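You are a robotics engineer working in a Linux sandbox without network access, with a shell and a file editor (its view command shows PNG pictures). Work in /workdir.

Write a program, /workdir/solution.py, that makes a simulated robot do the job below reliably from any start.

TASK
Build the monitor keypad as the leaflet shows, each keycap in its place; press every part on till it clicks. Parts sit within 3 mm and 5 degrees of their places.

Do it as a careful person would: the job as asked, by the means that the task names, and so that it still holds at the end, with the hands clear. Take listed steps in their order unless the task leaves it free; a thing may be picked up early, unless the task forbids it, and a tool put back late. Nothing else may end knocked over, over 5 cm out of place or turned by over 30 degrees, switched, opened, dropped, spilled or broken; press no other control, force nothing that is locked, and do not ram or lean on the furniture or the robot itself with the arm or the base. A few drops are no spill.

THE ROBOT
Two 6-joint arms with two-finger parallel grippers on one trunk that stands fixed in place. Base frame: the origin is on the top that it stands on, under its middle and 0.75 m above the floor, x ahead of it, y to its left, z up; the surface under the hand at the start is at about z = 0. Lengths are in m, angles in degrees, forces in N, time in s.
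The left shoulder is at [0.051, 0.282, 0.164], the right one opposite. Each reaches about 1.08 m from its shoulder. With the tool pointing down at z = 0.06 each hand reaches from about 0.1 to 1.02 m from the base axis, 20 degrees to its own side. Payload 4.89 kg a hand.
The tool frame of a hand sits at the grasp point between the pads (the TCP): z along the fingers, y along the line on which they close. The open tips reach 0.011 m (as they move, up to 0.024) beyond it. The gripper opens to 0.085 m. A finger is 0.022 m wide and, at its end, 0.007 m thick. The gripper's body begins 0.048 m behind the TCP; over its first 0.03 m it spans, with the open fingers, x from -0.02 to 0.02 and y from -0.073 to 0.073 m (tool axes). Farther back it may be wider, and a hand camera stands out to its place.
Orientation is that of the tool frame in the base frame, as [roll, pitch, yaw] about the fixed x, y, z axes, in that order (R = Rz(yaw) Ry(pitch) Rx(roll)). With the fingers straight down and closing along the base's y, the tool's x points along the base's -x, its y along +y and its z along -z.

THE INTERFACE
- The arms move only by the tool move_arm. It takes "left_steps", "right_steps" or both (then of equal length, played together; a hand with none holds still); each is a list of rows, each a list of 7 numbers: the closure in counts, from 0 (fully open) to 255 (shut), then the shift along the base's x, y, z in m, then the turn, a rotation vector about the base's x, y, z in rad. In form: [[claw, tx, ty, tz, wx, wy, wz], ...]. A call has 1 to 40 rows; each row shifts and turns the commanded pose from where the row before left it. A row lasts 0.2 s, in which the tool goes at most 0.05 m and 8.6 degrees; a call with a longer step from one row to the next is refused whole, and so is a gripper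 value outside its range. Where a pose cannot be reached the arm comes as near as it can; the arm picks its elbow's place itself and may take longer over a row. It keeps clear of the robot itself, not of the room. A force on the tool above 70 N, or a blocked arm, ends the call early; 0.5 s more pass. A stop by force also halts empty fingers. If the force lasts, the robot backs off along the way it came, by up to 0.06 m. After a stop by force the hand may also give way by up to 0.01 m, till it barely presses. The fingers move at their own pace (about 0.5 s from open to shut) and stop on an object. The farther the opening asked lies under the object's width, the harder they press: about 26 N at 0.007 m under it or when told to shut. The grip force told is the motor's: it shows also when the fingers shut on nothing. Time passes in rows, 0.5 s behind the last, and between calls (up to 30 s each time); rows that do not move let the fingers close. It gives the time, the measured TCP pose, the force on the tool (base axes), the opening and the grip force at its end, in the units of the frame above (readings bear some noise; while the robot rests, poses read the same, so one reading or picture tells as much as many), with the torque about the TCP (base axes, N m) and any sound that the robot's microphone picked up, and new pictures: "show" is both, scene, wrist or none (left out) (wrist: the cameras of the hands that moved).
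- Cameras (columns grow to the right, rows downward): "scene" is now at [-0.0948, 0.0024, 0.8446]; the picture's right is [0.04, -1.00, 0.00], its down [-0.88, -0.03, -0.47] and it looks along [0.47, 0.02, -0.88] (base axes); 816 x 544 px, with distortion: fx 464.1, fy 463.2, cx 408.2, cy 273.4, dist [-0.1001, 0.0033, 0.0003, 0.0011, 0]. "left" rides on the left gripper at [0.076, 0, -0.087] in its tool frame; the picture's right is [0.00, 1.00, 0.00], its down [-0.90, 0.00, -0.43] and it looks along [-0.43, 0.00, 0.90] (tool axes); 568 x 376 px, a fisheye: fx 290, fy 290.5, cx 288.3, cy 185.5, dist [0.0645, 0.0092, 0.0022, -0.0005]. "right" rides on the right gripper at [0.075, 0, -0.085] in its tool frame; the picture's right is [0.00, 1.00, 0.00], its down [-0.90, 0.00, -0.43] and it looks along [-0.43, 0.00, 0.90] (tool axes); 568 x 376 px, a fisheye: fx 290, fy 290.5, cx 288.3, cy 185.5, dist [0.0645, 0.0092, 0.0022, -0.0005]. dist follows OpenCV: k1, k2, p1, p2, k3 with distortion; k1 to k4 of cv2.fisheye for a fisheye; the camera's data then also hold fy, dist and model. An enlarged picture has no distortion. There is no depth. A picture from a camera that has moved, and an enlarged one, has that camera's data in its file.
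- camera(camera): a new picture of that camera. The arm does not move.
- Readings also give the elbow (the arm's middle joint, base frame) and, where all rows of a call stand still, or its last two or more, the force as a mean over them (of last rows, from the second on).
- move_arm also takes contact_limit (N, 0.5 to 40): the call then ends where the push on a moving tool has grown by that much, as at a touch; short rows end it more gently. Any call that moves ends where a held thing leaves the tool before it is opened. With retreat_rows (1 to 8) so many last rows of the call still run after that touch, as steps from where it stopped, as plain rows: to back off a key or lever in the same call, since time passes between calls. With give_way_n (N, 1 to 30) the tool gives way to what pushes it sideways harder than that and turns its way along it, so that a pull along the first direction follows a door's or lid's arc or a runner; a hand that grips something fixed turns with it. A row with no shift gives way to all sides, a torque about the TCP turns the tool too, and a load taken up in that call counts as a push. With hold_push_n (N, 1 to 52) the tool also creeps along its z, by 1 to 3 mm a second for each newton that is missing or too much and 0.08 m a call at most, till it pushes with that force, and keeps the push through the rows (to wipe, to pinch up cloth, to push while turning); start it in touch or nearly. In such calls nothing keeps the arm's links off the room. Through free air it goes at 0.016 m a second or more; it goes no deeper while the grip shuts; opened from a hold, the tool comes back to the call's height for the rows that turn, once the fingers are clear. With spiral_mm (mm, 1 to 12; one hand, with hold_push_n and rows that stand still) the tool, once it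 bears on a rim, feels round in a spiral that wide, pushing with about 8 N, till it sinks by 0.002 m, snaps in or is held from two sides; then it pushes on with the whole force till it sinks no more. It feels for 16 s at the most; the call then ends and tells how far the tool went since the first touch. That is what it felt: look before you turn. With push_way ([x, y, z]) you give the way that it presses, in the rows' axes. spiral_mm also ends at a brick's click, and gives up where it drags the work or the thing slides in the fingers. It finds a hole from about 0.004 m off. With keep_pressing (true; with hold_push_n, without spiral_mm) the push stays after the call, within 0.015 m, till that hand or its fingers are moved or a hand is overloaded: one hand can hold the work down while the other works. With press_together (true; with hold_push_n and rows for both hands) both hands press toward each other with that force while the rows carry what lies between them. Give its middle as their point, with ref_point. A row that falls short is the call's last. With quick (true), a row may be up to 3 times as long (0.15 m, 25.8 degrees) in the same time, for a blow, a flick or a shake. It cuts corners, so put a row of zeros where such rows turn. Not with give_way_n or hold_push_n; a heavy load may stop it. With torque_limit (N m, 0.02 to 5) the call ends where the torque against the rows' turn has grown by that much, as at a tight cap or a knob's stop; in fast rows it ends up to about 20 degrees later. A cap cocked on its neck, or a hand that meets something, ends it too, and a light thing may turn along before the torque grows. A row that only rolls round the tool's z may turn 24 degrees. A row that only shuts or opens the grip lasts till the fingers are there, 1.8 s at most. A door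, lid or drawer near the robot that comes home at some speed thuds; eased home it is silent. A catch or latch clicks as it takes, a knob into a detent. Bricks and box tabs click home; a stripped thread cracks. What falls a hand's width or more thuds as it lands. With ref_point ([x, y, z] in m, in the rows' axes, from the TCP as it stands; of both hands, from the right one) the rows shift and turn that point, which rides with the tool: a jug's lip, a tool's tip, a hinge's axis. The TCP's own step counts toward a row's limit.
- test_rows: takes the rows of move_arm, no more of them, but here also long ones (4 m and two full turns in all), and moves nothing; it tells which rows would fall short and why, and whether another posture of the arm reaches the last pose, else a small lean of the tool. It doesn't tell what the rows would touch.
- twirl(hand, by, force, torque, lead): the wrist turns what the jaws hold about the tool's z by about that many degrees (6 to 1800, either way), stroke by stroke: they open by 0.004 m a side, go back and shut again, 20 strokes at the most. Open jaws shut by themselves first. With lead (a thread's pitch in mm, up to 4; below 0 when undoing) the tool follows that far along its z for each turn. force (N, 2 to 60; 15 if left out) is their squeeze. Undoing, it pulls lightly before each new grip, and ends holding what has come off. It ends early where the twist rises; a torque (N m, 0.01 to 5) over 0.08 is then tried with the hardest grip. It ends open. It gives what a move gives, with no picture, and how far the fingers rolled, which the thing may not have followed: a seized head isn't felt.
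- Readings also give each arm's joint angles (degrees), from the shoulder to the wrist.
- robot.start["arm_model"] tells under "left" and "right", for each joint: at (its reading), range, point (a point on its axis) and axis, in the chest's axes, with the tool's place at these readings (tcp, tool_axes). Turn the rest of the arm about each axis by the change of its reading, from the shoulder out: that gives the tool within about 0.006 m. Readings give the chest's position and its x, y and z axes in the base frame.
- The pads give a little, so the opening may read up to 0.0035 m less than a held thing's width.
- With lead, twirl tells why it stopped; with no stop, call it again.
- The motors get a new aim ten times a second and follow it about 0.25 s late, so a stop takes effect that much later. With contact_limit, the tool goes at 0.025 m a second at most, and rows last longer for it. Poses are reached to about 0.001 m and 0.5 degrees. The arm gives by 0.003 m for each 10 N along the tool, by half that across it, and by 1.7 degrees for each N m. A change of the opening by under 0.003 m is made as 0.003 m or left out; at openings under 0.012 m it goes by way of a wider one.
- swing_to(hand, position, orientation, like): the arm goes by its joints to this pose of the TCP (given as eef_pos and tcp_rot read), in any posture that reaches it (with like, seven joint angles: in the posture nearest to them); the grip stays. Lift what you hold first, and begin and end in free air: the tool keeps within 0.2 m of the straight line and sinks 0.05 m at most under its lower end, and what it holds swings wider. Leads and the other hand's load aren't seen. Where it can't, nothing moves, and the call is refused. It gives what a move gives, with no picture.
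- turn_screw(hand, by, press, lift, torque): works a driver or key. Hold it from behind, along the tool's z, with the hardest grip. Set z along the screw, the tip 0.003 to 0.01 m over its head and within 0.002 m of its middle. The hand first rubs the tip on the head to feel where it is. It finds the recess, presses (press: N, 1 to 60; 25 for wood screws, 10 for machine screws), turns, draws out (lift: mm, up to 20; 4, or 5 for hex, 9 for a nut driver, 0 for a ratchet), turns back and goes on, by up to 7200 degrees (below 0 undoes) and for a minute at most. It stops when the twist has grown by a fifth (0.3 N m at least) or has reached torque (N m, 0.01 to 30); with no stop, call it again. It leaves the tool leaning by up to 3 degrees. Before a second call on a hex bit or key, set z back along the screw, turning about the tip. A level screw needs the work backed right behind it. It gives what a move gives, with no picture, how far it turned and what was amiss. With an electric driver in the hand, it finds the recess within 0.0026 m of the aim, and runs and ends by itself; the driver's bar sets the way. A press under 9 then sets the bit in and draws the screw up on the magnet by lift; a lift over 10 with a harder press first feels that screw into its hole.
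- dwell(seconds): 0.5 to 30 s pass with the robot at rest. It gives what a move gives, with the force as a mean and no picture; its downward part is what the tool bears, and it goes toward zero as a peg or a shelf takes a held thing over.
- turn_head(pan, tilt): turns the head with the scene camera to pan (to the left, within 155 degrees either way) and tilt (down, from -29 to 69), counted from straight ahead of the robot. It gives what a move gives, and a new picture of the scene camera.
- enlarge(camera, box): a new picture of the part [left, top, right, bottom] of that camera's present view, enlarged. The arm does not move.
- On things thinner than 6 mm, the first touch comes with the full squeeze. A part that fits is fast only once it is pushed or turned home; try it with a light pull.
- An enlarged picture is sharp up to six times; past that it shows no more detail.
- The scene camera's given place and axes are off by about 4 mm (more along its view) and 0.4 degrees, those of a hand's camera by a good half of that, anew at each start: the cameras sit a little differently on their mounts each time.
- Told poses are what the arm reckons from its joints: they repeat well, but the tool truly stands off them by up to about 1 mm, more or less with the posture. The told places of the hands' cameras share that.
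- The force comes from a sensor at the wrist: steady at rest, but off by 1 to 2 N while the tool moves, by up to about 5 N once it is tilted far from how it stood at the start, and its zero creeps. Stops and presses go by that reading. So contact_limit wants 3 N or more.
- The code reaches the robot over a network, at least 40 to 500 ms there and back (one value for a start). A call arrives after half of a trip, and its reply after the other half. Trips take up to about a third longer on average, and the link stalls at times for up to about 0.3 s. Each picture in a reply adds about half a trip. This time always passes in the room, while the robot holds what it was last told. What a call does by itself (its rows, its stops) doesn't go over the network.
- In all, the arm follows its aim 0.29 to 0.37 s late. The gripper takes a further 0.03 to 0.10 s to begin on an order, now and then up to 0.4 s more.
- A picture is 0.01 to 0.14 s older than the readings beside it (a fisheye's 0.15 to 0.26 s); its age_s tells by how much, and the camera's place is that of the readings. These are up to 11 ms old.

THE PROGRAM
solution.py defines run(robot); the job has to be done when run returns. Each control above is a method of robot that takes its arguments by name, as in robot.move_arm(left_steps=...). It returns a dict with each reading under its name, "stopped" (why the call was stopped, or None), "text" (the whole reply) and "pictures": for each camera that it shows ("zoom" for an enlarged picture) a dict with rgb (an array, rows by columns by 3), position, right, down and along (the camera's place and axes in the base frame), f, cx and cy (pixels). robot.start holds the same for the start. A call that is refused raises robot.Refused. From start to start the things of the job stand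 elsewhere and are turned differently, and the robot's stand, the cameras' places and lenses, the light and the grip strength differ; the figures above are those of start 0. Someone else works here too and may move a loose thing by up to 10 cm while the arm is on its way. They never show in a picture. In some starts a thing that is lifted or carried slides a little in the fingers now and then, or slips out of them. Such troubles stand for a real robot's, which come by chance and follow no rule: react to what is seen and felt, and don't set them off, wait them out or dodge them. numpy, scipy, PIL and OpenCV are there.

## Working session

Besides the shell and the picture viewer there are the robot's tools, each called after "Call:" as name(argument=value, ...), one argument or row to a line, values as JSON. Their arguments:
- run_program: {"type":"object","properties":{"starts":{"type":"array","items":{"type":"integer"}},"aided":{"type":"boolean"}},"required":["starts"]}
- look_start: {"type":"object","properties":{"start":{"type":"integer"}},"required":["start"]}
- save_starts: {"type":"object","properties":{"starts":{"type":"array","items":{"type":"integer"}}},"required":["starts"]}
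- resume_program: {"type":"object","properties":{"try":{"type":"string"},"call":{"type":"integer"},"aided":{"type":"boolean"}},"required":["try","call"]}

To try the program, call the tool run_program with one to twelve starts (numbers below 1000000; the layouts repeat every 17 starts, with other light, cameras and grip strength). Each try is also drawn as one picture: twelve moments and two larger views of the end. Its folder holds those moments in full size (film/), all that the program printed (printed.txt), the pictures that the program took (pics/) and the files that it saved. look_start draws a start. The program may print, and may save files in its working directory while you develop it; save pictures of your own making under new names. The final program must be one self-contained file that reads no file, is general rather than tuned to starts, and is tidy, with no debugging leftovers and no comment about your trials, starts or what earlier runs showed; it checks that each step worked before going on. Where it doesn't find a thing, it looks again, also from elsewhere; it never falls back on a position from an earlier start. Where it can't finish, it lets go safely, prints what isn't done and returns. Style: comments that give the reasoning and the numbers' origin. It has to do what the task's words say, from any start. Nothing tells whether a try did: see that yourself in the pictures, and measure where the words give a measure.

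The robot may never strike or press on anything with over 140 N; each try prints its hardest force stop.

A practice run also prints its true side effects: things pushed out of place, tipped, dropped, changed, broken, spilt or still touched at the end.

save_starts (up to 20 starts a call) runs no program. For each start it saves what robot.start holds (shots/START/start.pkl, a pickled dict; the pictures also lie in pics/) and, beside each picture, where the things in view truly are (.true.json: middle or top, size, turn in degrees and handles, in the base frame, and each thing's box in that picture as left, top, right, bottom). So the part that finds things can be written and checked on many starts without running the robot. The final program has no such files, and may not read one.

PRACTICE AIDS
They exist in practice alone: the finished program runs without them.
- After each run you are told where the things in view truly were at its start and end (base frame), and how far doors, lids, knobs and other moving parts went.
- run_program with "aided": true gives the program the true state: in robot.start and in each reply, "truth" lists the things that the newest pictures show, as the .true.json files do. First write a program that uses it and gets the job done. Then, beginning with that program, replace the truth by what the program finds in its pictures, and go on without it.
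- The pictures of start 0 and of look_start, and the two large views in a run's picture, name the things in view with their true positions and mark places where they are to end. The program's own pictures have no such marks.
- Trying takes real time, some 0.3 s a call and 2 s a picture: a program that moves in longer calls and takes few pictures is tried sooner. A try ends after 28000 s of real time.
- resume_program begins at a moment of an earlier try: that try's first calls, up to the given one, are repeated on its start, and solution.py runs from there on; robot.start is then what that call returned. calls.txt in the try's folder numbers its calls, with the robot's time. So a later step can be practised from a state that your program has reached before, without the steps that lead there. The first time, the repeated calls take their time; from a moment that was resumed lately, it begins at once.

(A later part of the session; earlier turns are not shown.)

Call:
run_program(
  starts=[64,104,118,130,127,151,100,145,109,120],
)

```text
start 64: the program ran to its end; ended at 840 s after 530 calls; force stops 0; side effects: none; picture: runs/041_start64/film.png
truly, at the start (base frame, m): black key switch middle [0.357, 0.252, 0.015], turned -156.0 degrees; black key switch middle [0.492, -0.016, 0.015], turned 101.0 degrees; black key switch middle [0.259, 0.132, 0.015], turned 94.0 degrees; black key switch middle [0.418, 0.19, 0.017], turned 69.0 degrees; yellow keycap middle [0.321, -0.317, 0.012], turned 164.0 degrees; blue keycap middle [0.437, -0.093, 0.012], turned 25.0 degrees; green keycap middle [0.424, -0.266, 0.012], turned -46.0 degrees; red keycap middle [0.375, -0.223, 0.012], turned -173.0 degrees; blue display module middle [0.292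, -0.025, 0.015], turned 43.0 degrees; black volume knob middle [0.294, -0.272, 0.015], turned 81.0 degrees; leaflet middle [0.646, -0.005, 0.133], turned -90.0 degrees; feet carton middle [0.688, -0.435, 0.025], turned -83.0 degrees; grey keypad case middle [0.378, -0.005, 0.022], turned -90.0 degrees; green kit board middle [0.378, -0.005, 0.008], turned -90.0 degrees; ribbons carton middle [0.668, -0.555, 0.025], turned -88.0 degrees; bezel clips carton middle [0.688, 0.345, 0.021], turned -96.0 degrees
truly, at the end (base frame, m): black key switch middle [0.379, -0.002, 0.027], turned 0.0 degrees; black key switch middle [0.379, -0.04, 0.027], turned 180.0 degrees; black key switch middle [0.379, 0.017, 0.027], turned 0.0 degrees; black key switch middle [0.379, -0.021, 0.026], turned 180.0 degrees; yellow keycap middle [0.379, 0.017, 0.036], turned 90.0 degrees; blue keycap middle [0.379, -0.002, 0.036], turned 180.0 degrees; green keycap middle [0.379, -0.021, 0.035], turned -1.0 degrees; red keycap middle [0.379, -0.04, 0.036], turned -90.0 degrees; blue display module middle [0.379, 0.051, 0.027], turned 90.0 degrees; black volume knob middle [0.378, -0.068, 0.035], turned 169.0 degrees; yellow cloth middle [0.404, 0.422, 0.022], its own corners [[0.294, 0.391, 0.001], [0.417, 0.385, 0.001], [0.448, 0.503, 0.001], [0.375, 0.368, 0.022]], 18% lying open; bezel clips carton middle [0.688, 0.345, 0.021], turned -96.0 degrees; feet carton middle [0.688, -0.435, 0.025], turned -83.0 degrees; hinges carton middle [0.678, 0.465, 0.026], turned -93.0 degrees; ribbons carton middle [0.668, -0.555, 0.025], turned -88.0 degrees
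The keypad is built.
cpu 61 s

start 104: the program ran to its end; ended at 862 s after 548 calls; force stops 0; side effects: none; picture: runs/041_start104/film.png
truly, at the start (base frame, m): black key switch middle [0.53, 0.251, 0.015], turned -11.0 degrees; black key switch middle [0.45, 0.052, 0.015], turned -171.0 degrees; black key switch middle [0.229, 0.175, 0.015], turned 8.0 degrees; black key switch middle [0.469, 0.111, 0.015], turned 2.0 degrees; yellow keycap middle [0.292, -0.229, 0.012], turned -17.0 degrees; blue keycap middle [0.458, 0.013, 0.012], turned 19.0 degrees; green keycap middle [0.512, -0.263, 0.012], turned -42.0 degrees; red keycap middle [0.425, -0.096, 0.012], turned -48.0 degrees; blue display module middle [0.234, -0.13, 0.015], turned -133.0 degrees; black volume knob middle [0.332, -0.308, 0.015], turned 137.0 degrees; leaflet middle [0.646, -0.005, 0.133], turned -90.0 degrees; bezel clips carton middle [0.688, 0.345, 0.021], turned -96.0 degrees; grey keypad case middle [0.378, -0.005, 0.022], turned -90.0 degrees; green kit board middle [0.378, -0.005, 0.008], turned -90.0 degrees; yellow cloth middle [0.404, 0.422, 0.022], its own corners [[0.294, 0.391, 0.001], [0.418, 0.385, 0.001], [0.448, 0.502, 0.001], [0.375, 0.368, 0.022]], 18% lying open; feet carton middle [0.688, -0.435, 0.025], turned -83.0 degrees
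truly, at the end (base frame, m): black key switch middle [0.379, -0.04, 0.026], turned 90.0 degrees; black key switch middle [0.379, -0.002, 0.026], turned 90.0 degrees; black key switch middle [0.379, -0.021, 0.026], turned -180.0 degrees; black key switch middle [0.379, 0.017, 0.026], turned -90.0 degrees; yellow keycap middle [0.379, 0.017, 0.036], turned -90.0 degrees; blue keycap middle [0.379, -0.002, 0.035], turned -90.0 degrees; green keycap middle [0.379, -0.021, 0.036], turned 0.0 degrees; red keycap middle [0.379, -0.04, 0.036], turned 90.0 degrees; blue display module middle [0.379, 0.051, 0.027], turned 90.0 degrees; black volume knob middle [0.379, -0.068, 0.035], turned -131.0 degrees; yellow cloth middle [0.404, 0.422, 0.022], its own corners [[0.294, 0.391, 0.001], [0.418, 0.385, 0.001], [0.448, 0.502, 0.001], [0.375, 0.368, 0.022]], 18% lying open; bezel clips carton middle [0.688, 0.345, 0.021], turned -96.0 degrees; hinges carton middle [0.678, 0.465, 0.026], turned -93.0 degrees; feet carton middle [0.688, -0.435, 0.025], turned -83.0 degrees; ribbons carton middle [0.668, -0.555, 0.025], turned -88.0 degrees
switch at key 1: stopped on the way: stopped in row 8 (left hand): the held thing left the tool; the commanded pose is now the measured one
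switch at key 3: it has moved
The keypad is built.
cpu 112 s

start 118: the program ran to its end; ended at 1007 s after 554 calls; force stops 1, the hardest at 70 N; side effects: none; picture: runs/041_start118/film.png
truly, at the start (base frame, m): black key switch middle [0.351, 0.281, 0.015], turned 64.0 degrees; black key switch middle [0.365, 0.114, 0.015], turned -2.0 degrees; black key switch middle [0.322, 0.132, 0.015], turned 112.0 degrees; black key switch middle [0.407, 0.109, 0.015], turned -88.0 degrees; yellow keycap middle [0.364, -0.225, 0.012], turned -66.0 degrees; blue keycap middle [0.44, -0.134, 0.012], turned 34.0 degrees; green keycap middle [0.395, -0.283, 0.012], turned 169.0 degrees; red keycap middle [0.37, -0.152, 0.012], turned 80.0 degrees; blue display module middle [0.231, 0.189, 0.015], turned -11.0 degrees; black volume knob middle [0.314, -0.278, 0.015], turned 176.0 degrees; leaflet middle [0.646, -0.005, 0.133], turned -90.0 degrees; bezel clips carton middle [0.688, 0.345, 0.021], turned -96.0 degrees; hinges carton middle [0.678, 0.465, 0.026], turned -93.0 degrees; feet carton middle [0.688, -0.435, 0.025], turned -83.0 degrees; yellow cloth middle [0.404, 0.422, 0.022], its own corners [[0.294, 0.391, 0.001], [0.418, 0.385, 0.001], [0.448, 0.502, 0.001], [0.375, 0.368, 0.022]], 18% lying open; grey keypad case middle [0.378, -0.005, 0.022], turned -90.0 degrees
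truly, at the end (base frame, m): black key switch middle [0.378, -0.04, 0.026], turned -180.0 degrees; black key switch middle [0.378, -0.002, 0.027], turned 90.0 degrees; black key switch middle [0.378, 0.017, 0.027], turned 91.0 degrees; black key switch middle [0.378, -0.021, 0.026], turned 90.0 degrees; yellow keycap middle [0.378, 0.017, 0.036], turned -179.0 degrees; blue keycap middle [0.378, -0.002, 0.036], turned -89.0 degrees; green keycap middle [0.378, -0.021, 0.036], turned -90.0 degrees; red keycap middle [0.379, -0.04, 0.035], turned -180.0 degrees; blue display module middle [0.378, 0.051, 0.027], turned -90.0 degrees; black volume knob middle [0.379, -0.068, 0.035], turned -92.0 degrees; yellow cloth middle [0.404, 0.422, 0.022], its own corners [[0.294, 0.391, 0.001], [0.418, 0.385, 0.001], [0.448, 0.502, 0.001], [0.375, 0.368, 0.022]], 18% lying open; bezel clips carton middle [0.688, 0.345, 0.021], turned -96.0 degrees; feet carton middle [0.688, -0.435, 0.025], turned -83.0 degrees; hinges carton middle [0.678, 0.465, 0.026], turned -93.0 degrees; ribbons carton middle [0.668, -0.555, 0.025], turned -88.0 degrees
switch at key 2: it has moved
switch at key 4: it is not where it was seen
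The keypad is built.
cpu 109 s

start 130: the program ran to its end; ended at 826 s after 545 calls; force stops 0; side effects: none; picture: runs/041_start130/film.png
truly, at the start (base frame, m): black key switch middle [0.294, 0.275, 0.008], turned -23.0 degrees; black key switch middle [0.445, -0.025, 0.015], turned -150.0 degrees; black key switch middle [0.259, 0.08, 0.015], turned -178.0 degrees; black key switch middle [0.421, 0.011, 0.015], turned -72.0 degrees; yellow keycap middle [0.251, -0.3, 0.012], turned -135.0 degrees; blue keycap middle [0.369, 0.081, 0.012], turned -167.0 degrees; green keycap middle [0.43, -0.278, 0.012], turned 46.0 degrees; red keycap middle [0.304, 0.068, 0.012], turned 62.0 degrees; blue display module middle [0.234, -0.039, 0.015], turned -174.0 degrees; black volume knob middle [0.301, -0.333, 0.015], turned 78.0 degrees; leaflet middle [0.598, -0.031, 0.133], turned -89.0 degrees; bezel clips carton middle [0.638, 0.295, 0.021], turned -96.0 degrees; feet carton middle [0.638, -0.485, 0.025], turned -83.0 degrees; grey keypad case middle [0.328, -0.055, 0.022], turned -90.0 degrees; green kit board middle [0.328, -0.055, 0.008], turned -90.0 degrees; hinges carton middle [0.628, 0.415, 0.026], turned -93.0 degrees
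truly, at the end (base frame, m): black key switch middle [0.329, -0.091, 0.026], turned 0.0 degrees; black key switch middle [0.329, -0.072, 0.026], turned 0.0 degrees; black key switch middle [0.329, -0.034, 0.027], turned 180.0 degrees; black key switch middle [0.329, -0.053, 0.026], turned -90.0 degrees; yellow keycap middle [0.329, -0.034, 0.036], turned -180.0 degrees; blue keycap middle [0.329, -0.053, 0.035], turned -1.0 degrees; green keycap middle [0.329, -0.072, 0.035], turned 180.0 degrees; red keycap middle [0.329, -0.091, 0.036], turned 90.0 degrees; blue display module middle [0.329, 0.0, 0.027], turned 90.0 degrees; black volume knob middle [0.329, -0.119, 0.035], turned 163.0 degrees; yellow cloth middle [0.354, 0.372, 0.022], its own corners [[0.244, 0.341, 0.001], [0.368, 0.335, 0.001], [0.398, 0.452, 0.001], [0.325, 0.318, 0.022]], 18% lying open; hinges carton middle [0.628, 0.415, 0.026], turned -93.0 degrees; bezel clips carton middle [0.638, 0.295, 0.021], turned -96.0 degrees; feet carton middle [0.638, -0.485, 0.025], turned -83.0 degrees; ribbons carton middle [0.618, -0.605, 0.025], turned -88.0 degrees
The keypad is built.
cpu 66 s

start 127: the program ran to its end; ended at 982 s after 595 calls; force stops 0; side effects: none; picture: runs/041_start127/film.png
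truly, at the start (base frame, m): black key switch middle [0.308, 0.261, 0.015], turned -107.0 degrees; black key switch middle [0.427, 0.116, 0.015], turned -175.0 degrees; black key switch middle [0.161, 0.152, 0.015], turned -174.0 degrees; black key switch middle [0.387, 0.189, 0.015], turned 111.0 degrees; yellow keycap middle [0.226, -0.284, 0.012], turned 86.0 degrees; blue keycap middle [0.243, -0.162, 0.012], turned 159.0 degrees; green keycap middle [0.327, -0.333, 0.009], turned -44.0 degrees; red keycap middle [0.422, -0.211, 0.012], turned -107.0 degrees; blue display module middle [0.218, 0.033, 0.015], turned -34.0 degrees; black volume knob middle [0.274, -0.304, 0.015], turned -161.0 degrees; leaflet middle [0.549, 0.009, 0.133], turned -90.0 degrees; bezel clips carton middle [0.588, 0.345, 0.021], turned -96.0 degrees; feet carton middle [0.588, -0.435, 0.025], turned -83.0 degrees; grey keypad case middle [0.278, -0.005, 0.022], turned -90.0 degrees; green kit board middle [0.278, -0.005, 0.008], turned -90.0 degrees; ribbons carton middle [0.568, -0.555, 0.025], turned -88.0 degrees
truly, at the end (base frame, m): black key switch middle [0.278, -0.041, 0.026], turned 0.0 degrees; black key switch middle [0.278, -0.003, 0.027], turned 90.0 degrees; black key switch middle [0.279, 0.016, 0.026], turned 0.0 degrees; yellow keycap middle [0.279, 0.017, 0.035], turned 0.0 degrees; blue keycap middle [0.279, -0.003, 0.036], turned -1.0 degrees; green keycap middle [0.278, -0.022, 0.036], turned 89.0 degrees; red keycap middle [0.278, -0.041, 0.036], turned -1.0 degrees; blue display module middle [0.279, 0.05, 0.027], turned -90.0 degrees; black volume knob middle [0.278, -0.069, 0.035], turned -80.0 degrees; bezel clips carton middle [0.588, 0.345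, 0.021], turned -96.0 degrees; feet carton middle [0.588, -0.435, 0.025], turned -83.0 degrees; hinges carton middle [0.578, 0.465, 0.026], turned -93.0 degrees; yellow cloth middle [0.304, 0.422, 0.022], its own corners [[0.194, 0.391, 0.001], [0.318, 0.385, 0.001], [0.348, 0.502, 0.001], [0.275, 0.368, 0.022]], 18% lying open; ribbons carton middle [0.568, -0.555, 0.025], turned -88.0 degrees
display: it slipped out of the fingers
green keycap at key 3: the fingers did not get it
The keypad is built.
cpu 104 s

start 151: the program ran to its end; ended at 1254 s after 843 calls; force stops 0; side effects: none; picture: runs/041_start151/film.png
truly, at the start (base frame, m): black key switch middle [0.31, 0.309, 0.015], turned 55.0 degrees; black key switch middle [0.382, -0.01, 0.015], turned -66.0 degrees; black key switch middle [0.171, -0.043, 0.015], turned 10.0 degrees; black key switch middle [0.407, 0.202, 0.015], turned 90.0 degrees; yellow keycap middle [0.192, -0.228, 0.012], turned 109.0 degrees; blue keycap middle [0.344, 0.127, 0.012], turned -36.0 degrees; green keycap middle [0.417, -0.274, 0.012], turned 123.0 degrees; red keycap middle [0.368, -0.141, 0.012], turned 50.0 degrees; blue display module middle [0.225, -0.077, 0.015], turned 108.0 degrees; black volume knob middle [0.24, -0.259, 0.015], turned 6.0 degrees; leaflet middle [0.546, -0.005, 0.133], turned -90.0 degrees; feet carton middle [0.588, -0.435, 0.025], turned -83.0 degrees; ribbons carton middle [0.568, -0.555, 0.025], turned -88.0 degrees; bezel clips carton middle [0.588, 0.345, 0.021], turned -96.0 degrees; grey keypad case middle [0.278, -0.005, 0.022], turned -90.0 degrees; green kit board middle [0.278, -0.005, 0.008], turned -90.0 degrees
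truly, at the end (base frame, m): black key switch middle [0.279, 0.016, 0.026], turned 0.0 degrees; black key switch middle [0.279, -0.003, 0.026], turned -90.0 degrees; black key switch middle [0.279, -0.041, 0.026], turned 180.0 degrees; black key switch middle [0.279, -0.022, 0.026], turned 180.0 degrees; yellow keycap middle [0.279, 0.016, 0.036], turned 90.0 degrees; blue keycap middle [0.279, -0.003, 0.035], turned -2.0 degrees; green keycap middle [0.279, -0.022, 0.035], turned -179.0 degrees; red keycap middle [0.279, -0.041, 0.036], turned -180.0 degrees; blue display module middle [0.279, 0.05, 0.027], turned 90.0 degrees; black volume knob middle [0.279, -0.069, 0.035], turned 90.0 degrees; bezel clips carton middle [0.588, 0.345, 0.021], turned -96.0 degrees; feet carton middle [0.588, -0.435, 0.025], turned -83.0 degrees; hinges carton middle [0.578, 0.465, 0.026], turned -93.0 degrees; yellow cloth middle [0.304, 0.422, 0.022], its own corners [[0.194, 0.391, 0.001], [0.318, 0.385, 0.001], [0.348, 0.502, 0.001], [0.275, 0.368, 0.022]], 18% lying open; ribbons carton middle [0.568, -0.555, 0.025], turned -88.0 degrees
yellow keycap at key 1: it did not click into its place
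yellow keycap at key 1: stopped on the way: stopped in row 8 (left hand): the held thing left the tool; the commanded pose is now the measured one
red keycap at key 4: it has moved
The keypad is built.
cpu 145 s

start 100: the program ran to its end; ended at 1016 s after 691 calls; force stops 0; side effects: none; picture: runs/041_start100/film.png
truly, at the start (base frame, m): black key switch middle [0.31, 0.309, 0.015], turned 55.0 degrees; black key switch middle [0.382, -0.01, 0.015], turned -66.0 degrees; black key switch middle [0.171, -0.043, 0.015], turned 10.0 degrees; black key switch middle [0.407, 0.202, 0.015], turned 90.0 degrees; yellow keycap middle [0.192, -0.228, 0.012], turned 109.0 degrees; blue keycap middle [0.344, 0.127, 0.012], turned -36.0 degrees; green keycap middle [0.417, -0.274, 0.012], turned 123.0 degrees; red keycap middle [0.368, -0.141, 0.012], turned 50.0 degrees; blue display module middle [0.225, -0.077, 0.015], turned 108.0 degrees; black volume knob middle [0.24, -0.259, 0.015], turned 6.0 degrees; leaflet middle [0.546, -0.005, 0.133], turned -90.0 degrees; bezel clips carton middle [0.588, 0.345, 0.021], turned -96.0 degrees; feet carton middle [0.588, -0.435, 0.025], turned -83.0 degrees; grey keypad case middle [0.278, -0.005, 0.022], turned -90.0 degrees; ribbons carton middle [0.568, -0.555, 0.025], turned -88.0 degrees; green kit board middle [0.278, -0.005, 0.008], turned -90.0 degrees
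truly, at the end (base frame, m): black key switch middle [0.279, 0.018, 0.027], turned 0.0 degrees; black key switch middle [0.279, -0.02, 0.026], turned 90.0 degrees; black key switch middle [0.279, -0.04, 0.026], turned -180.0 degrees; black key switch middle [0.279, -0.001, 0.026], turned 0.0 degrees; yellow keycap middle [0.279, 0.018, 0.036], turned 0.0 degrees; blue keycap middle [0.279, -0.001, 0.036], turned 0.0 degrees; green keycap middle [0.279, -0.02, 0.036], turned 180.0 degrees; red keycap middle [0.279, -0.039, 0.036], turned 90.0 degrees; blue display module middle [0.279, 0.052, 0.027], turned 90.0 degrees; black volume knob middle [0.279, -0.067, 0.035], turned 92.0 degrees; bezel clips carton middle [0.588, 0.345, 0.021], turned -96.0 degrees; feet carton middle [0.588, -0.435, 0.025], turned -83.0 degrees; yellow cloth middle [0.304, 0.422, 0.022], its own corners [[0.194, 0.391, 0.001], [0.318, 0.385, 0.001], [0.348, 0.502, 0.001], [0.275, 0.368, 0.022]], 18% lying open; hinges carton middle [0.578, 0.465, 0.026], turned -93.0 degrees; ribbons carton middle [0.568, -0.555, 0.025], turned -88.0 degrees
display: the fingers did not get it
The keypad is built.
cpu 103 s

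start 145: the program ran to its end; ended at 1043 s after 674 calls; force stops 0; side effects: none; picture: runs/041_start145/film.png
truly, at the start (base frame, m): black key switch middle [0.409, 0.304, 0.015], turned 161.0 degrees; black key switch middle [0.379, 0.001, 0.015], turned 2.0 degrees; black key switch middle [0.124, 0.234, 0.015], turned -126.0 degrees; black key switch middle [0.412, 0.009, 0.015], turned 119.0 degrees; yellow keycap middle [0.225, -0.201, 0.012], turned -83.0 degrees; blue keycap middle [0.413, -0.052, 0.012], turned 91.0 degrees; green keycap middle [0.317, -0.256, 0.012], turned 111.0 degrees; red keycap middle [0.293, 0.155, 0.012], turned -157.0 degrees; blue display module middle [0.157, 0.083, 0.015], turned 112.0 degrees; black volume knob middle [0.274, -0.253, 0.015], turned -96.0 degrees; bezel clips carton middle [0.588, 0.395, 0.021], turned -96.0 degrees; leaflet middle [0.546, 0.045, 0.133], turned -90.0 degrees; hinges carton middle [0.578, 0.515, 0.026], turned -93.0 degrees; feet carton middle [0.588, -0.385, 0.025], turned -83.0 degrees; yellow cloth middle [0.304, 0.472, 0.022], its own corners [[0.194, 0.441, 0.001], [0.318, 0.435, 0.001], [0.348, 0.552, 0.001], [0.275, 0.418, 0.022]], 18% lying open; grey keypad case middle [0.278, 0.045, 0.022], turned -90.0 degrees
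truly, at the end (base frame, m): black key switch middle [0.279, 0.067, 0.027], turned 90.0 degrees; black key switch middle [0.278, 0.01, 0.026], turned 0.0 degrees; black key switch middle [0.278, 0.029, 0.027], turned 180.0 degrees; yellow keycap middle [0.279, 0.067, 0.036], turned 179.0 degrees; blue keycap middle [0.278, 0.048, 0.036], turned 0.0 degrees; green keycap middle [0.278, 0.029, 0.036], turned -180.0 degrees; red keycap middle [0.278, 0.01, 0.036], turned -90.0 degrees; blue display module middle [0.279, 0.101, 0.027], turned 89.0 degrees; black volume knob middle [0.278, -0.018, 0.035], turned -8.0 degrees; feet carton middle [0.588, -0.385, 0.025], turned -83.0 degrees; bezel clips carton middle [0.588, 0.395, 0.021], turned -96.0 degrees; ribbons carton middle [0.568, -0.505, 0.025], turned -88.0 degrees; yellow cloth middle [0.304, 0.472, 0.022], its own corners [[0.194, 0.441, 0.001], [0.318, 0.435, 0.001], [0.348, 0.552, 0.001], [0.275, 0.418, 0.022]], 18% lying open; hinges carton middle [0.578, 0.515, 0.026], turned -93.0 degrees; leaflet middle [0.546, 0.045, 0.133], turned -90.0 degrees
switch at key 1: stopped on the way: stopped in row 11 (left hand): the held thing left the tool; the commanded pose is now the measured one
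green keycap at key 3: it has moved
The keypad is built.
cpu 116 s

start 109: the program ran to its end; ended at 918 s after 509 calls; force stops 0; side effects: none; picture: runs/041_start109/film.png
truly, at the start (base frame, m): black key switch middle [0.474, 0.258, 0.015], turned -155.0 degrees; black key switch middle [0.498, -0.019, 0.015], turned 57.0 degrees; black key switch middle [0.32, 0.145, 0.015], turned 134.0 degrees; black key switch middle [0.526, -0.057, 0.015], turned 81.0 degrees; yellow keycap middle [0.371, -0.312, 0.012], turned 92.0 degrees; blue keycap middle [0.458, -0.157, 0.012], turned -149.0 degrees; green keycap middle [0.485, -0.3, 0.012], turned 87.0 degrees; red keycap middle [0.43, 0.127, 0.012], turned 42.0 degrees; blue display module middle [0.261, 0.003, 0.015], turned -109.0 degrees; black volume knob middle [0.325, -0.238, 0.015], turned -103.0 degrees; leaflet middle [0.646, -0.005, 0.133], turned -90.0 degrees; bezel clips carton middle [0.688, 0.345, 0.021], turned -96.0 degrees; grey keypad case middle [0.378, -0.005, 0.022], turned -90.0 degrees; green kit board middle [0.378, -0.005, 0.008], turned -90.0 degrees; yellow cloth middle [0.404, 0.422, 0.022], its own corners [[0.294, 0.391, 0.001], [0.418, 0.385, 0.001], [0.448, 0.502, 0.001], [0.375, 0.368, 0.022]], 18% lying open; hinges carton middle [0.678, 0.465, 0.026], turned -93.0 degrees
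truly, at the end (base frame, m): black key switch middle [0.379, -0.04, 0.027], turned -90.0 degrees; black key switch middle [0.379, -0.002, 0.026], turned 0.0 degrees; black key switch middle [0.379, -0.021, 0.027], turned -90.0 degrees; black key switch middle [0.379, 0.017, 0.026], turned 0.0 degrees; yellow keycap middle [0.379, 0.017, 0.036], turned -1.0 degrees; blue keycap middle [0.379, -0.002, 0.036], turned 89.0 degrees; green keycap middle [0.379, -0.021, 0.036], turned -180.0 degrees; red keycap middle [0.379, -0.04, 0.036], turned 90.0 degrees; blue display module middle [0.379, 0.051, 0.027], turned -90.0 degrees; black volume knob middle [0.379, -0.068, 0.035], turned -27.0 degrees; yellow cloth middle [0.404, 0.422, 0.022], its own corners [[0.294, 0.391, 0.001], [0.418, 0.385, 0.001], [0.448, 0.502, 0.001], [0.375, 0.368, 0.022]], 18% lying open; bezel clips carton middle [0.688, 0.345, 0.021], turned -96.0 degrees; feet carton middle [0.688, -0.435, 0.025], turned -83.0 degrees; hinges carton middle [0.678, 0.465, 0.026], turned -93.0 degrees; ribbons carton middle [0.668, -0.555, 0.025], turned -88.0 degrees
The keypad is built.
cpu 60 s

start 120: the program ran to its end; ended at 907 s after 597 calls; force stops 0; side effects: none; picture: runs/041_start120/film.png
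truly, at the start (base frame, m): black key switch middle [0.414, 0.246, 0.015], turned 111.0 degrees; black key switch middle [0.379, -0.062, 0.015], turned 45.0 degrees; black key switch middle [0.249, -0.1, 0.015], turned 103.0 degrees; black key switch middle [0.446, -0.065, 0.015], turned -100.0 degrees; yellow keycap middle [0.248, -0.268, 0.012], turned -16.0 degrees; blue keycap middle [0.283, 0.061, 0.012], turned 158.0 degrees; green keycap middle [0.413, -0.314, 0.012], turned 135.0 degrees; red keycap middle [0.337, -0.205, 0.012], turned 149.0 degrees; blue display module middle [0.249, 0.012, 0.015], turned 54.0 degrees; black volume knob middle [0.287, -0.297, 0.015], turned -72.0 degrees; leaflet middle [0.596, -0.055, 0.133], turned -90.0 degrees; bezel clips carton middle [0.638, 0.295, 0.021], turned -96.0 degrees; feet carton middle [0.638, -0.485, 0.025], turned -83.0 degrees; ribbons carton middle [0.618, -0.605, 0.025], turned -88.0 degrees; grey keypad case middle [0.328, -0.055, 0.022], turned -90.0 degrees; green kit board middle [0.328, -0.055, 0.008], turned -90.0 degrees
truly, at the end (base frame, m): black key switch middle [0.329, -0.053, 0.026], turned 0.0 degrees; black key switch middle [0.329, -0.091, 0.026], turned 90.0 degrees; black key switch middle [0.329, -0.072, 0.026], turned 180.0 degrees; black key switch middle [0.329, -0.034, 0.026], turned -180.0 degrees; yellow keycap middle [0.329, -0.034, 0.035], turned 180.0 degrees; blue keycap middle [0.329, -0.053, 0.036], turned 0.0 degrees; green keycap middle [0.329, -0.072, 0.036], turned -90.0 degrees; red keycap middle [0.329, -0.091, 0.036], turned 180.0 degrees; blue display module middle [0.329, 0.0, 0.027], turned -90.0 degrees; black volume knob middle [0.329, -0.119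, 0.035], turned 20.0 degrees; yellow cloth middle [0.354, 0.372, 0.022], its own corners [[0.244, 0.341, 0.001], [0.368, 0.335, 0.001], [0.398, 0.452, 0.001], [0.325, 0.318, 0.022]], 18% lying open; hinges carton middle [0.628, 0.415, 0.026], turned -93.0 degrees; bezel clips carton middle [0.638, 0.295, 0.021], turned -96.0 degrees; feet carton middle [0.638, -0.485, 0.025], turned -83.0 degrees; leaflet middle [0.596, -0.055, 0.133], turned -90.0 degrees; ribbons carton middle [0.618, -0.605, 0.025], turned -88.0 degrees
The keypad is built.
cpu 68 s
```

```bash
cd /workdir && wc -l src/*.py && grep -n "STOP" runs/041_start118/log.txt | head; ls runs/041_start118
```

```text
   23 src/00_head.py
   67 src/10_geom.py
   97 src/20_shapes.py
   82 src/25_kit.py
  119 src/30_view.py
   14 src/35_paint.py
  178 src/36_find.py
  119 src/37_survey.py
  169 src/40_arm.py
  190 src/50_room.py
  477 src/60_job.py
 1535 total
60:   STOP stopped in row 1 (right hand): the force on the tool passed its limit at 70 N (the readings are from after the stop); the commanded pose is now the measured one [ 392.8 -284.2    8. ] [-0.5  0.5  0.9] w 17.9
calls.txt
film
film.png
log.pkl
log.txt
pics
printed.txt
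solution.py
```

```bash
cd /workdir && cat src/40_arm.py
```

```text
# ---------------------------------------------------------------- the arms

TIP = 24.0          # the fingertips lie this far beyond the TCP at openings up to 35 mm
FULL_OPENING = 85.2
SHUT = 255
PARKED = 336.0      # over the leaflet's top, and out of the scene camera's way
STIFFNESS = 2.6     # N for each millimetre that the aim lies inside something rigid


def split(rot, centre):
    """An orientation as its yaw, within half a turn of `centre`, and its lean from straight down."""
    lean = swing(-Z, rot[:, 2])
    return centre + wrap(heading(-(lean.T @ rot)[:, 0]) - centre), rotvec(lean)


def tcp(place):
    return apply(place, -TIP * Z)


class Hand:
    """One arm. Its poses are those of the point between the fingertips."""

    def __init__(self, robot, side):
        self.robot, self.side, self.now = robot, side, robot.start
        self.sign = 1 if side == "left" else -1
        self.shoulder = np.array([51.0, 282.0 * self.sign, 164.0])
        self.lens = robot.start["pictures"][side]
        self.camera = inverse(self.pose) @ camera_pose(self.lens)
        self.mount, self.claw, self.clicks = np.eye(4), 0, 0
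        self.case = self.board = self.overlook = None
        self.parking = pose(pointing_down(0), (450, 360 * self.sign, PARKED))

    @property
    def pose(self):
        rot = Rotation.from_euler("xyz", self.now[self.side + "_tcp_rot"], degrees=True).as_matrix()
        return pose(rot, 1000 * np.array(self.now[self.side + "_eef_pos"]) + TIP * rot[:, 2])

    @property
    def width(self):
        return 1000 * self.now[self.side + "_grip_width"]

    @property
    def force(self):
        return np.array(self.now[self.side + "_wrist_force"])

    def easy_yaw(self, point):
        """The yaw at which the last joint is in the middle of its range, at that point."""
        return heading(point - self.shoulder)

    def row(self, shift=(0, 0, 0), rotation=(0, 0, 0)):
        return [self.claw] + [float(v) for v in (*np.divide(shift, 1000), *np.radians(rotation))]

    def rows(self, targets, stride=45.0, sweep=8.0):
        """Rows along straight lines through the targets. The yaw never goes the way round that
        would run the last joint into its stop."""
        here, rows = self.pose, []
        for target in targets:
            shift = tcp(target) - tcp(here)
            target = shifted(target, np.round(shift) - shift)
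            ends = [np.r_[t[:3, 3], np.hstack(split(t[:3, :3], self.easy_yaw(t[:3, 3])))] for t in (here, target)]
            way = ends[1] - ends[0]
            count = int(1 + max(np.linalg.norm(way[:3]) / stride, np.linalg.norm(way[3:]) / sweep))
            for share in np.arange(1, count + 1) / count:
                at = ends[0] + share * way
                there = pose(twist(np.r_[0, 0, 0, at[4:]])[:3, :3] @ pointing_down(at[3]), at[:3])
                shift = tcp(there) - tcp(here)
                rows.append(self.row(shift, rotvec(there[:3, :3] @ here[:3, :3].T)))
                here = there
        return rows

    def reaches(self, *targets):
        reply = self.robot.test_rows(**{self.side + "_steps": self.rows(targets, 150, 30)[:40]})
        return "every row is in reach" in reply["text"]

    def play(self, rows, settle=0, **options):
        """Plays the rows and `settle` still ones; tells whether they ran to their end."""
        rows = rows + [self.row()] * settle
        for first in range(0, len(rows), 40):
            self.now = self.robot.move_arm(**{self.side + "_steps": rows[first:first + 40]}, **options)
            self.clicks += "snap" in (self.now.get("heard") or "")
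            if self.now["stopped"]:
                return False
        return True

    def go(self, *targets, stride=45.0, settle=2, **options):
        return self.play(self.rows(targets, stride), settle, **options)

    def step(self, shift, rotation=(0, 0, 0)):
        return self.play([self.row(shift, rotation)], 2)

    def feel_down(self, force, lowest, zero=None):
        """Goes down a millimetre at a time till it meets that force or a click, or would pass the
        lowest height. Gives the force met."""
        zero, clicks = self.force[2] if zero is None else zero, self.clicks
        # Beyond the way itself, it takes some steps to bend the arm by that force.
        for _ in range(int(self.pose[2, 3] - lowest + force / STIFFNESS) + 6):
            arrived = self.force[2] - zero >= force or self.clicks > clicks or self.pose[2, 3] <= lowest
            if arrived or not self.step(-Z):
                break
        return self.force[2] - zero

    def rock(self):
        """Frees a part that is caught on a lead-in: under load it slides only the way that leads down."""
        clicks = self.clicks
        for way in (X, -X, Y, -Y):
            height = self.pose[2, 3]
            self.step(way)
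            if self.clicks > clicks or self.pose[2, 3] < height - 0.7:
                return
            self.step(-way)

    def draw_back(self, height, zero):
        """Rises to that height, unless something holds the hand down."""
        for _ in range(int(np.ceil((height - self.pose[2, 3]) / 2))):
            self.step(2 * Z)
            if self.force[2] < zero - 2.5:
                self.step(-2 * Z)
                return False
        return True

    def ease_off(self, zero):
        """Takes back the part of the aim that only went into bending the arm."""
        for _ in range(3):
            if self.force[2] - zero > 2:
                self.step(np.ceil((self.force[2] - zero - 1) / STIFFNESS) * Z)

    def touch(self, lowest):
        """Feels for the surface below, and ends resting on it without force. Gives its height."""
        zero = self.force[2]
        self.feel_down(2, lowest)
        height = self.pose[2, 3]
        self.ease_off(zero)
        return height

    def home_in(self, target, point, heights):
        """Comes down over the target through the given heights. The motors' aim moves on a grid of
        1 mm, so a lean of a degree or so about the TCP does the rest for that point of the hand."""
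        lever = target[:3, :3] @ (point + TIP * Z)
        for count, height in enumerate(heights):
            wanted = tcp(target) + height * Z - tcp(self.pose)
            shift = np.round(wanted)
            if count and np.abs(wanted[:2]).max() < 0.75:
                shift[:2] = 0
            rot = swing(lever, lever + (wanted - shift) * [1, 1, 0]) @ target[:3, :3]
            self.step(shift, rotvec(rot @ self.pose[:3, :3].T))

    @staticmethod
    def counts(width):
        return round(SHUT * (1 - width / FULL_OPENING))

    def set_opening(self, width):
        self.claw = self.counts(width)
        self.play([], 1)

    def look(self, point, span):
        """An enlarged picture that shows about `span` mm around the point."""
        x, y, z = apply(inverse(self.pose @ self.camera), point)
        off_axis = np.arctan2(np.hypot(x, y), z)
        bent = off_axis * (1 + sum(k * off_axis ** (2 * i + 2) for i, k in enumerate(self.lens["dist"])))
        pixel = self.lens["f"] * bent * unit([x, y]) + [self.lens["cx"], self.lens["cy"]]
        size = np.array(self.lens["rgb"].shape[1::-1])
        half = self.lens["f"] * np.arctan2(span / 2, np.linalg.norm([x, y, z])) * size / size[0]
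        pixel = np.clip(pixel, half, size - half)
        reply = self.robot.enlarge(camera=self.side, box=[int(v) for v in (*(pixel - half), *(pixel + half))])
        view = View(reply["pictures"]["zoom"], self.mount, self.pose @ self.camera)
        view.board = self.board
        return view
```

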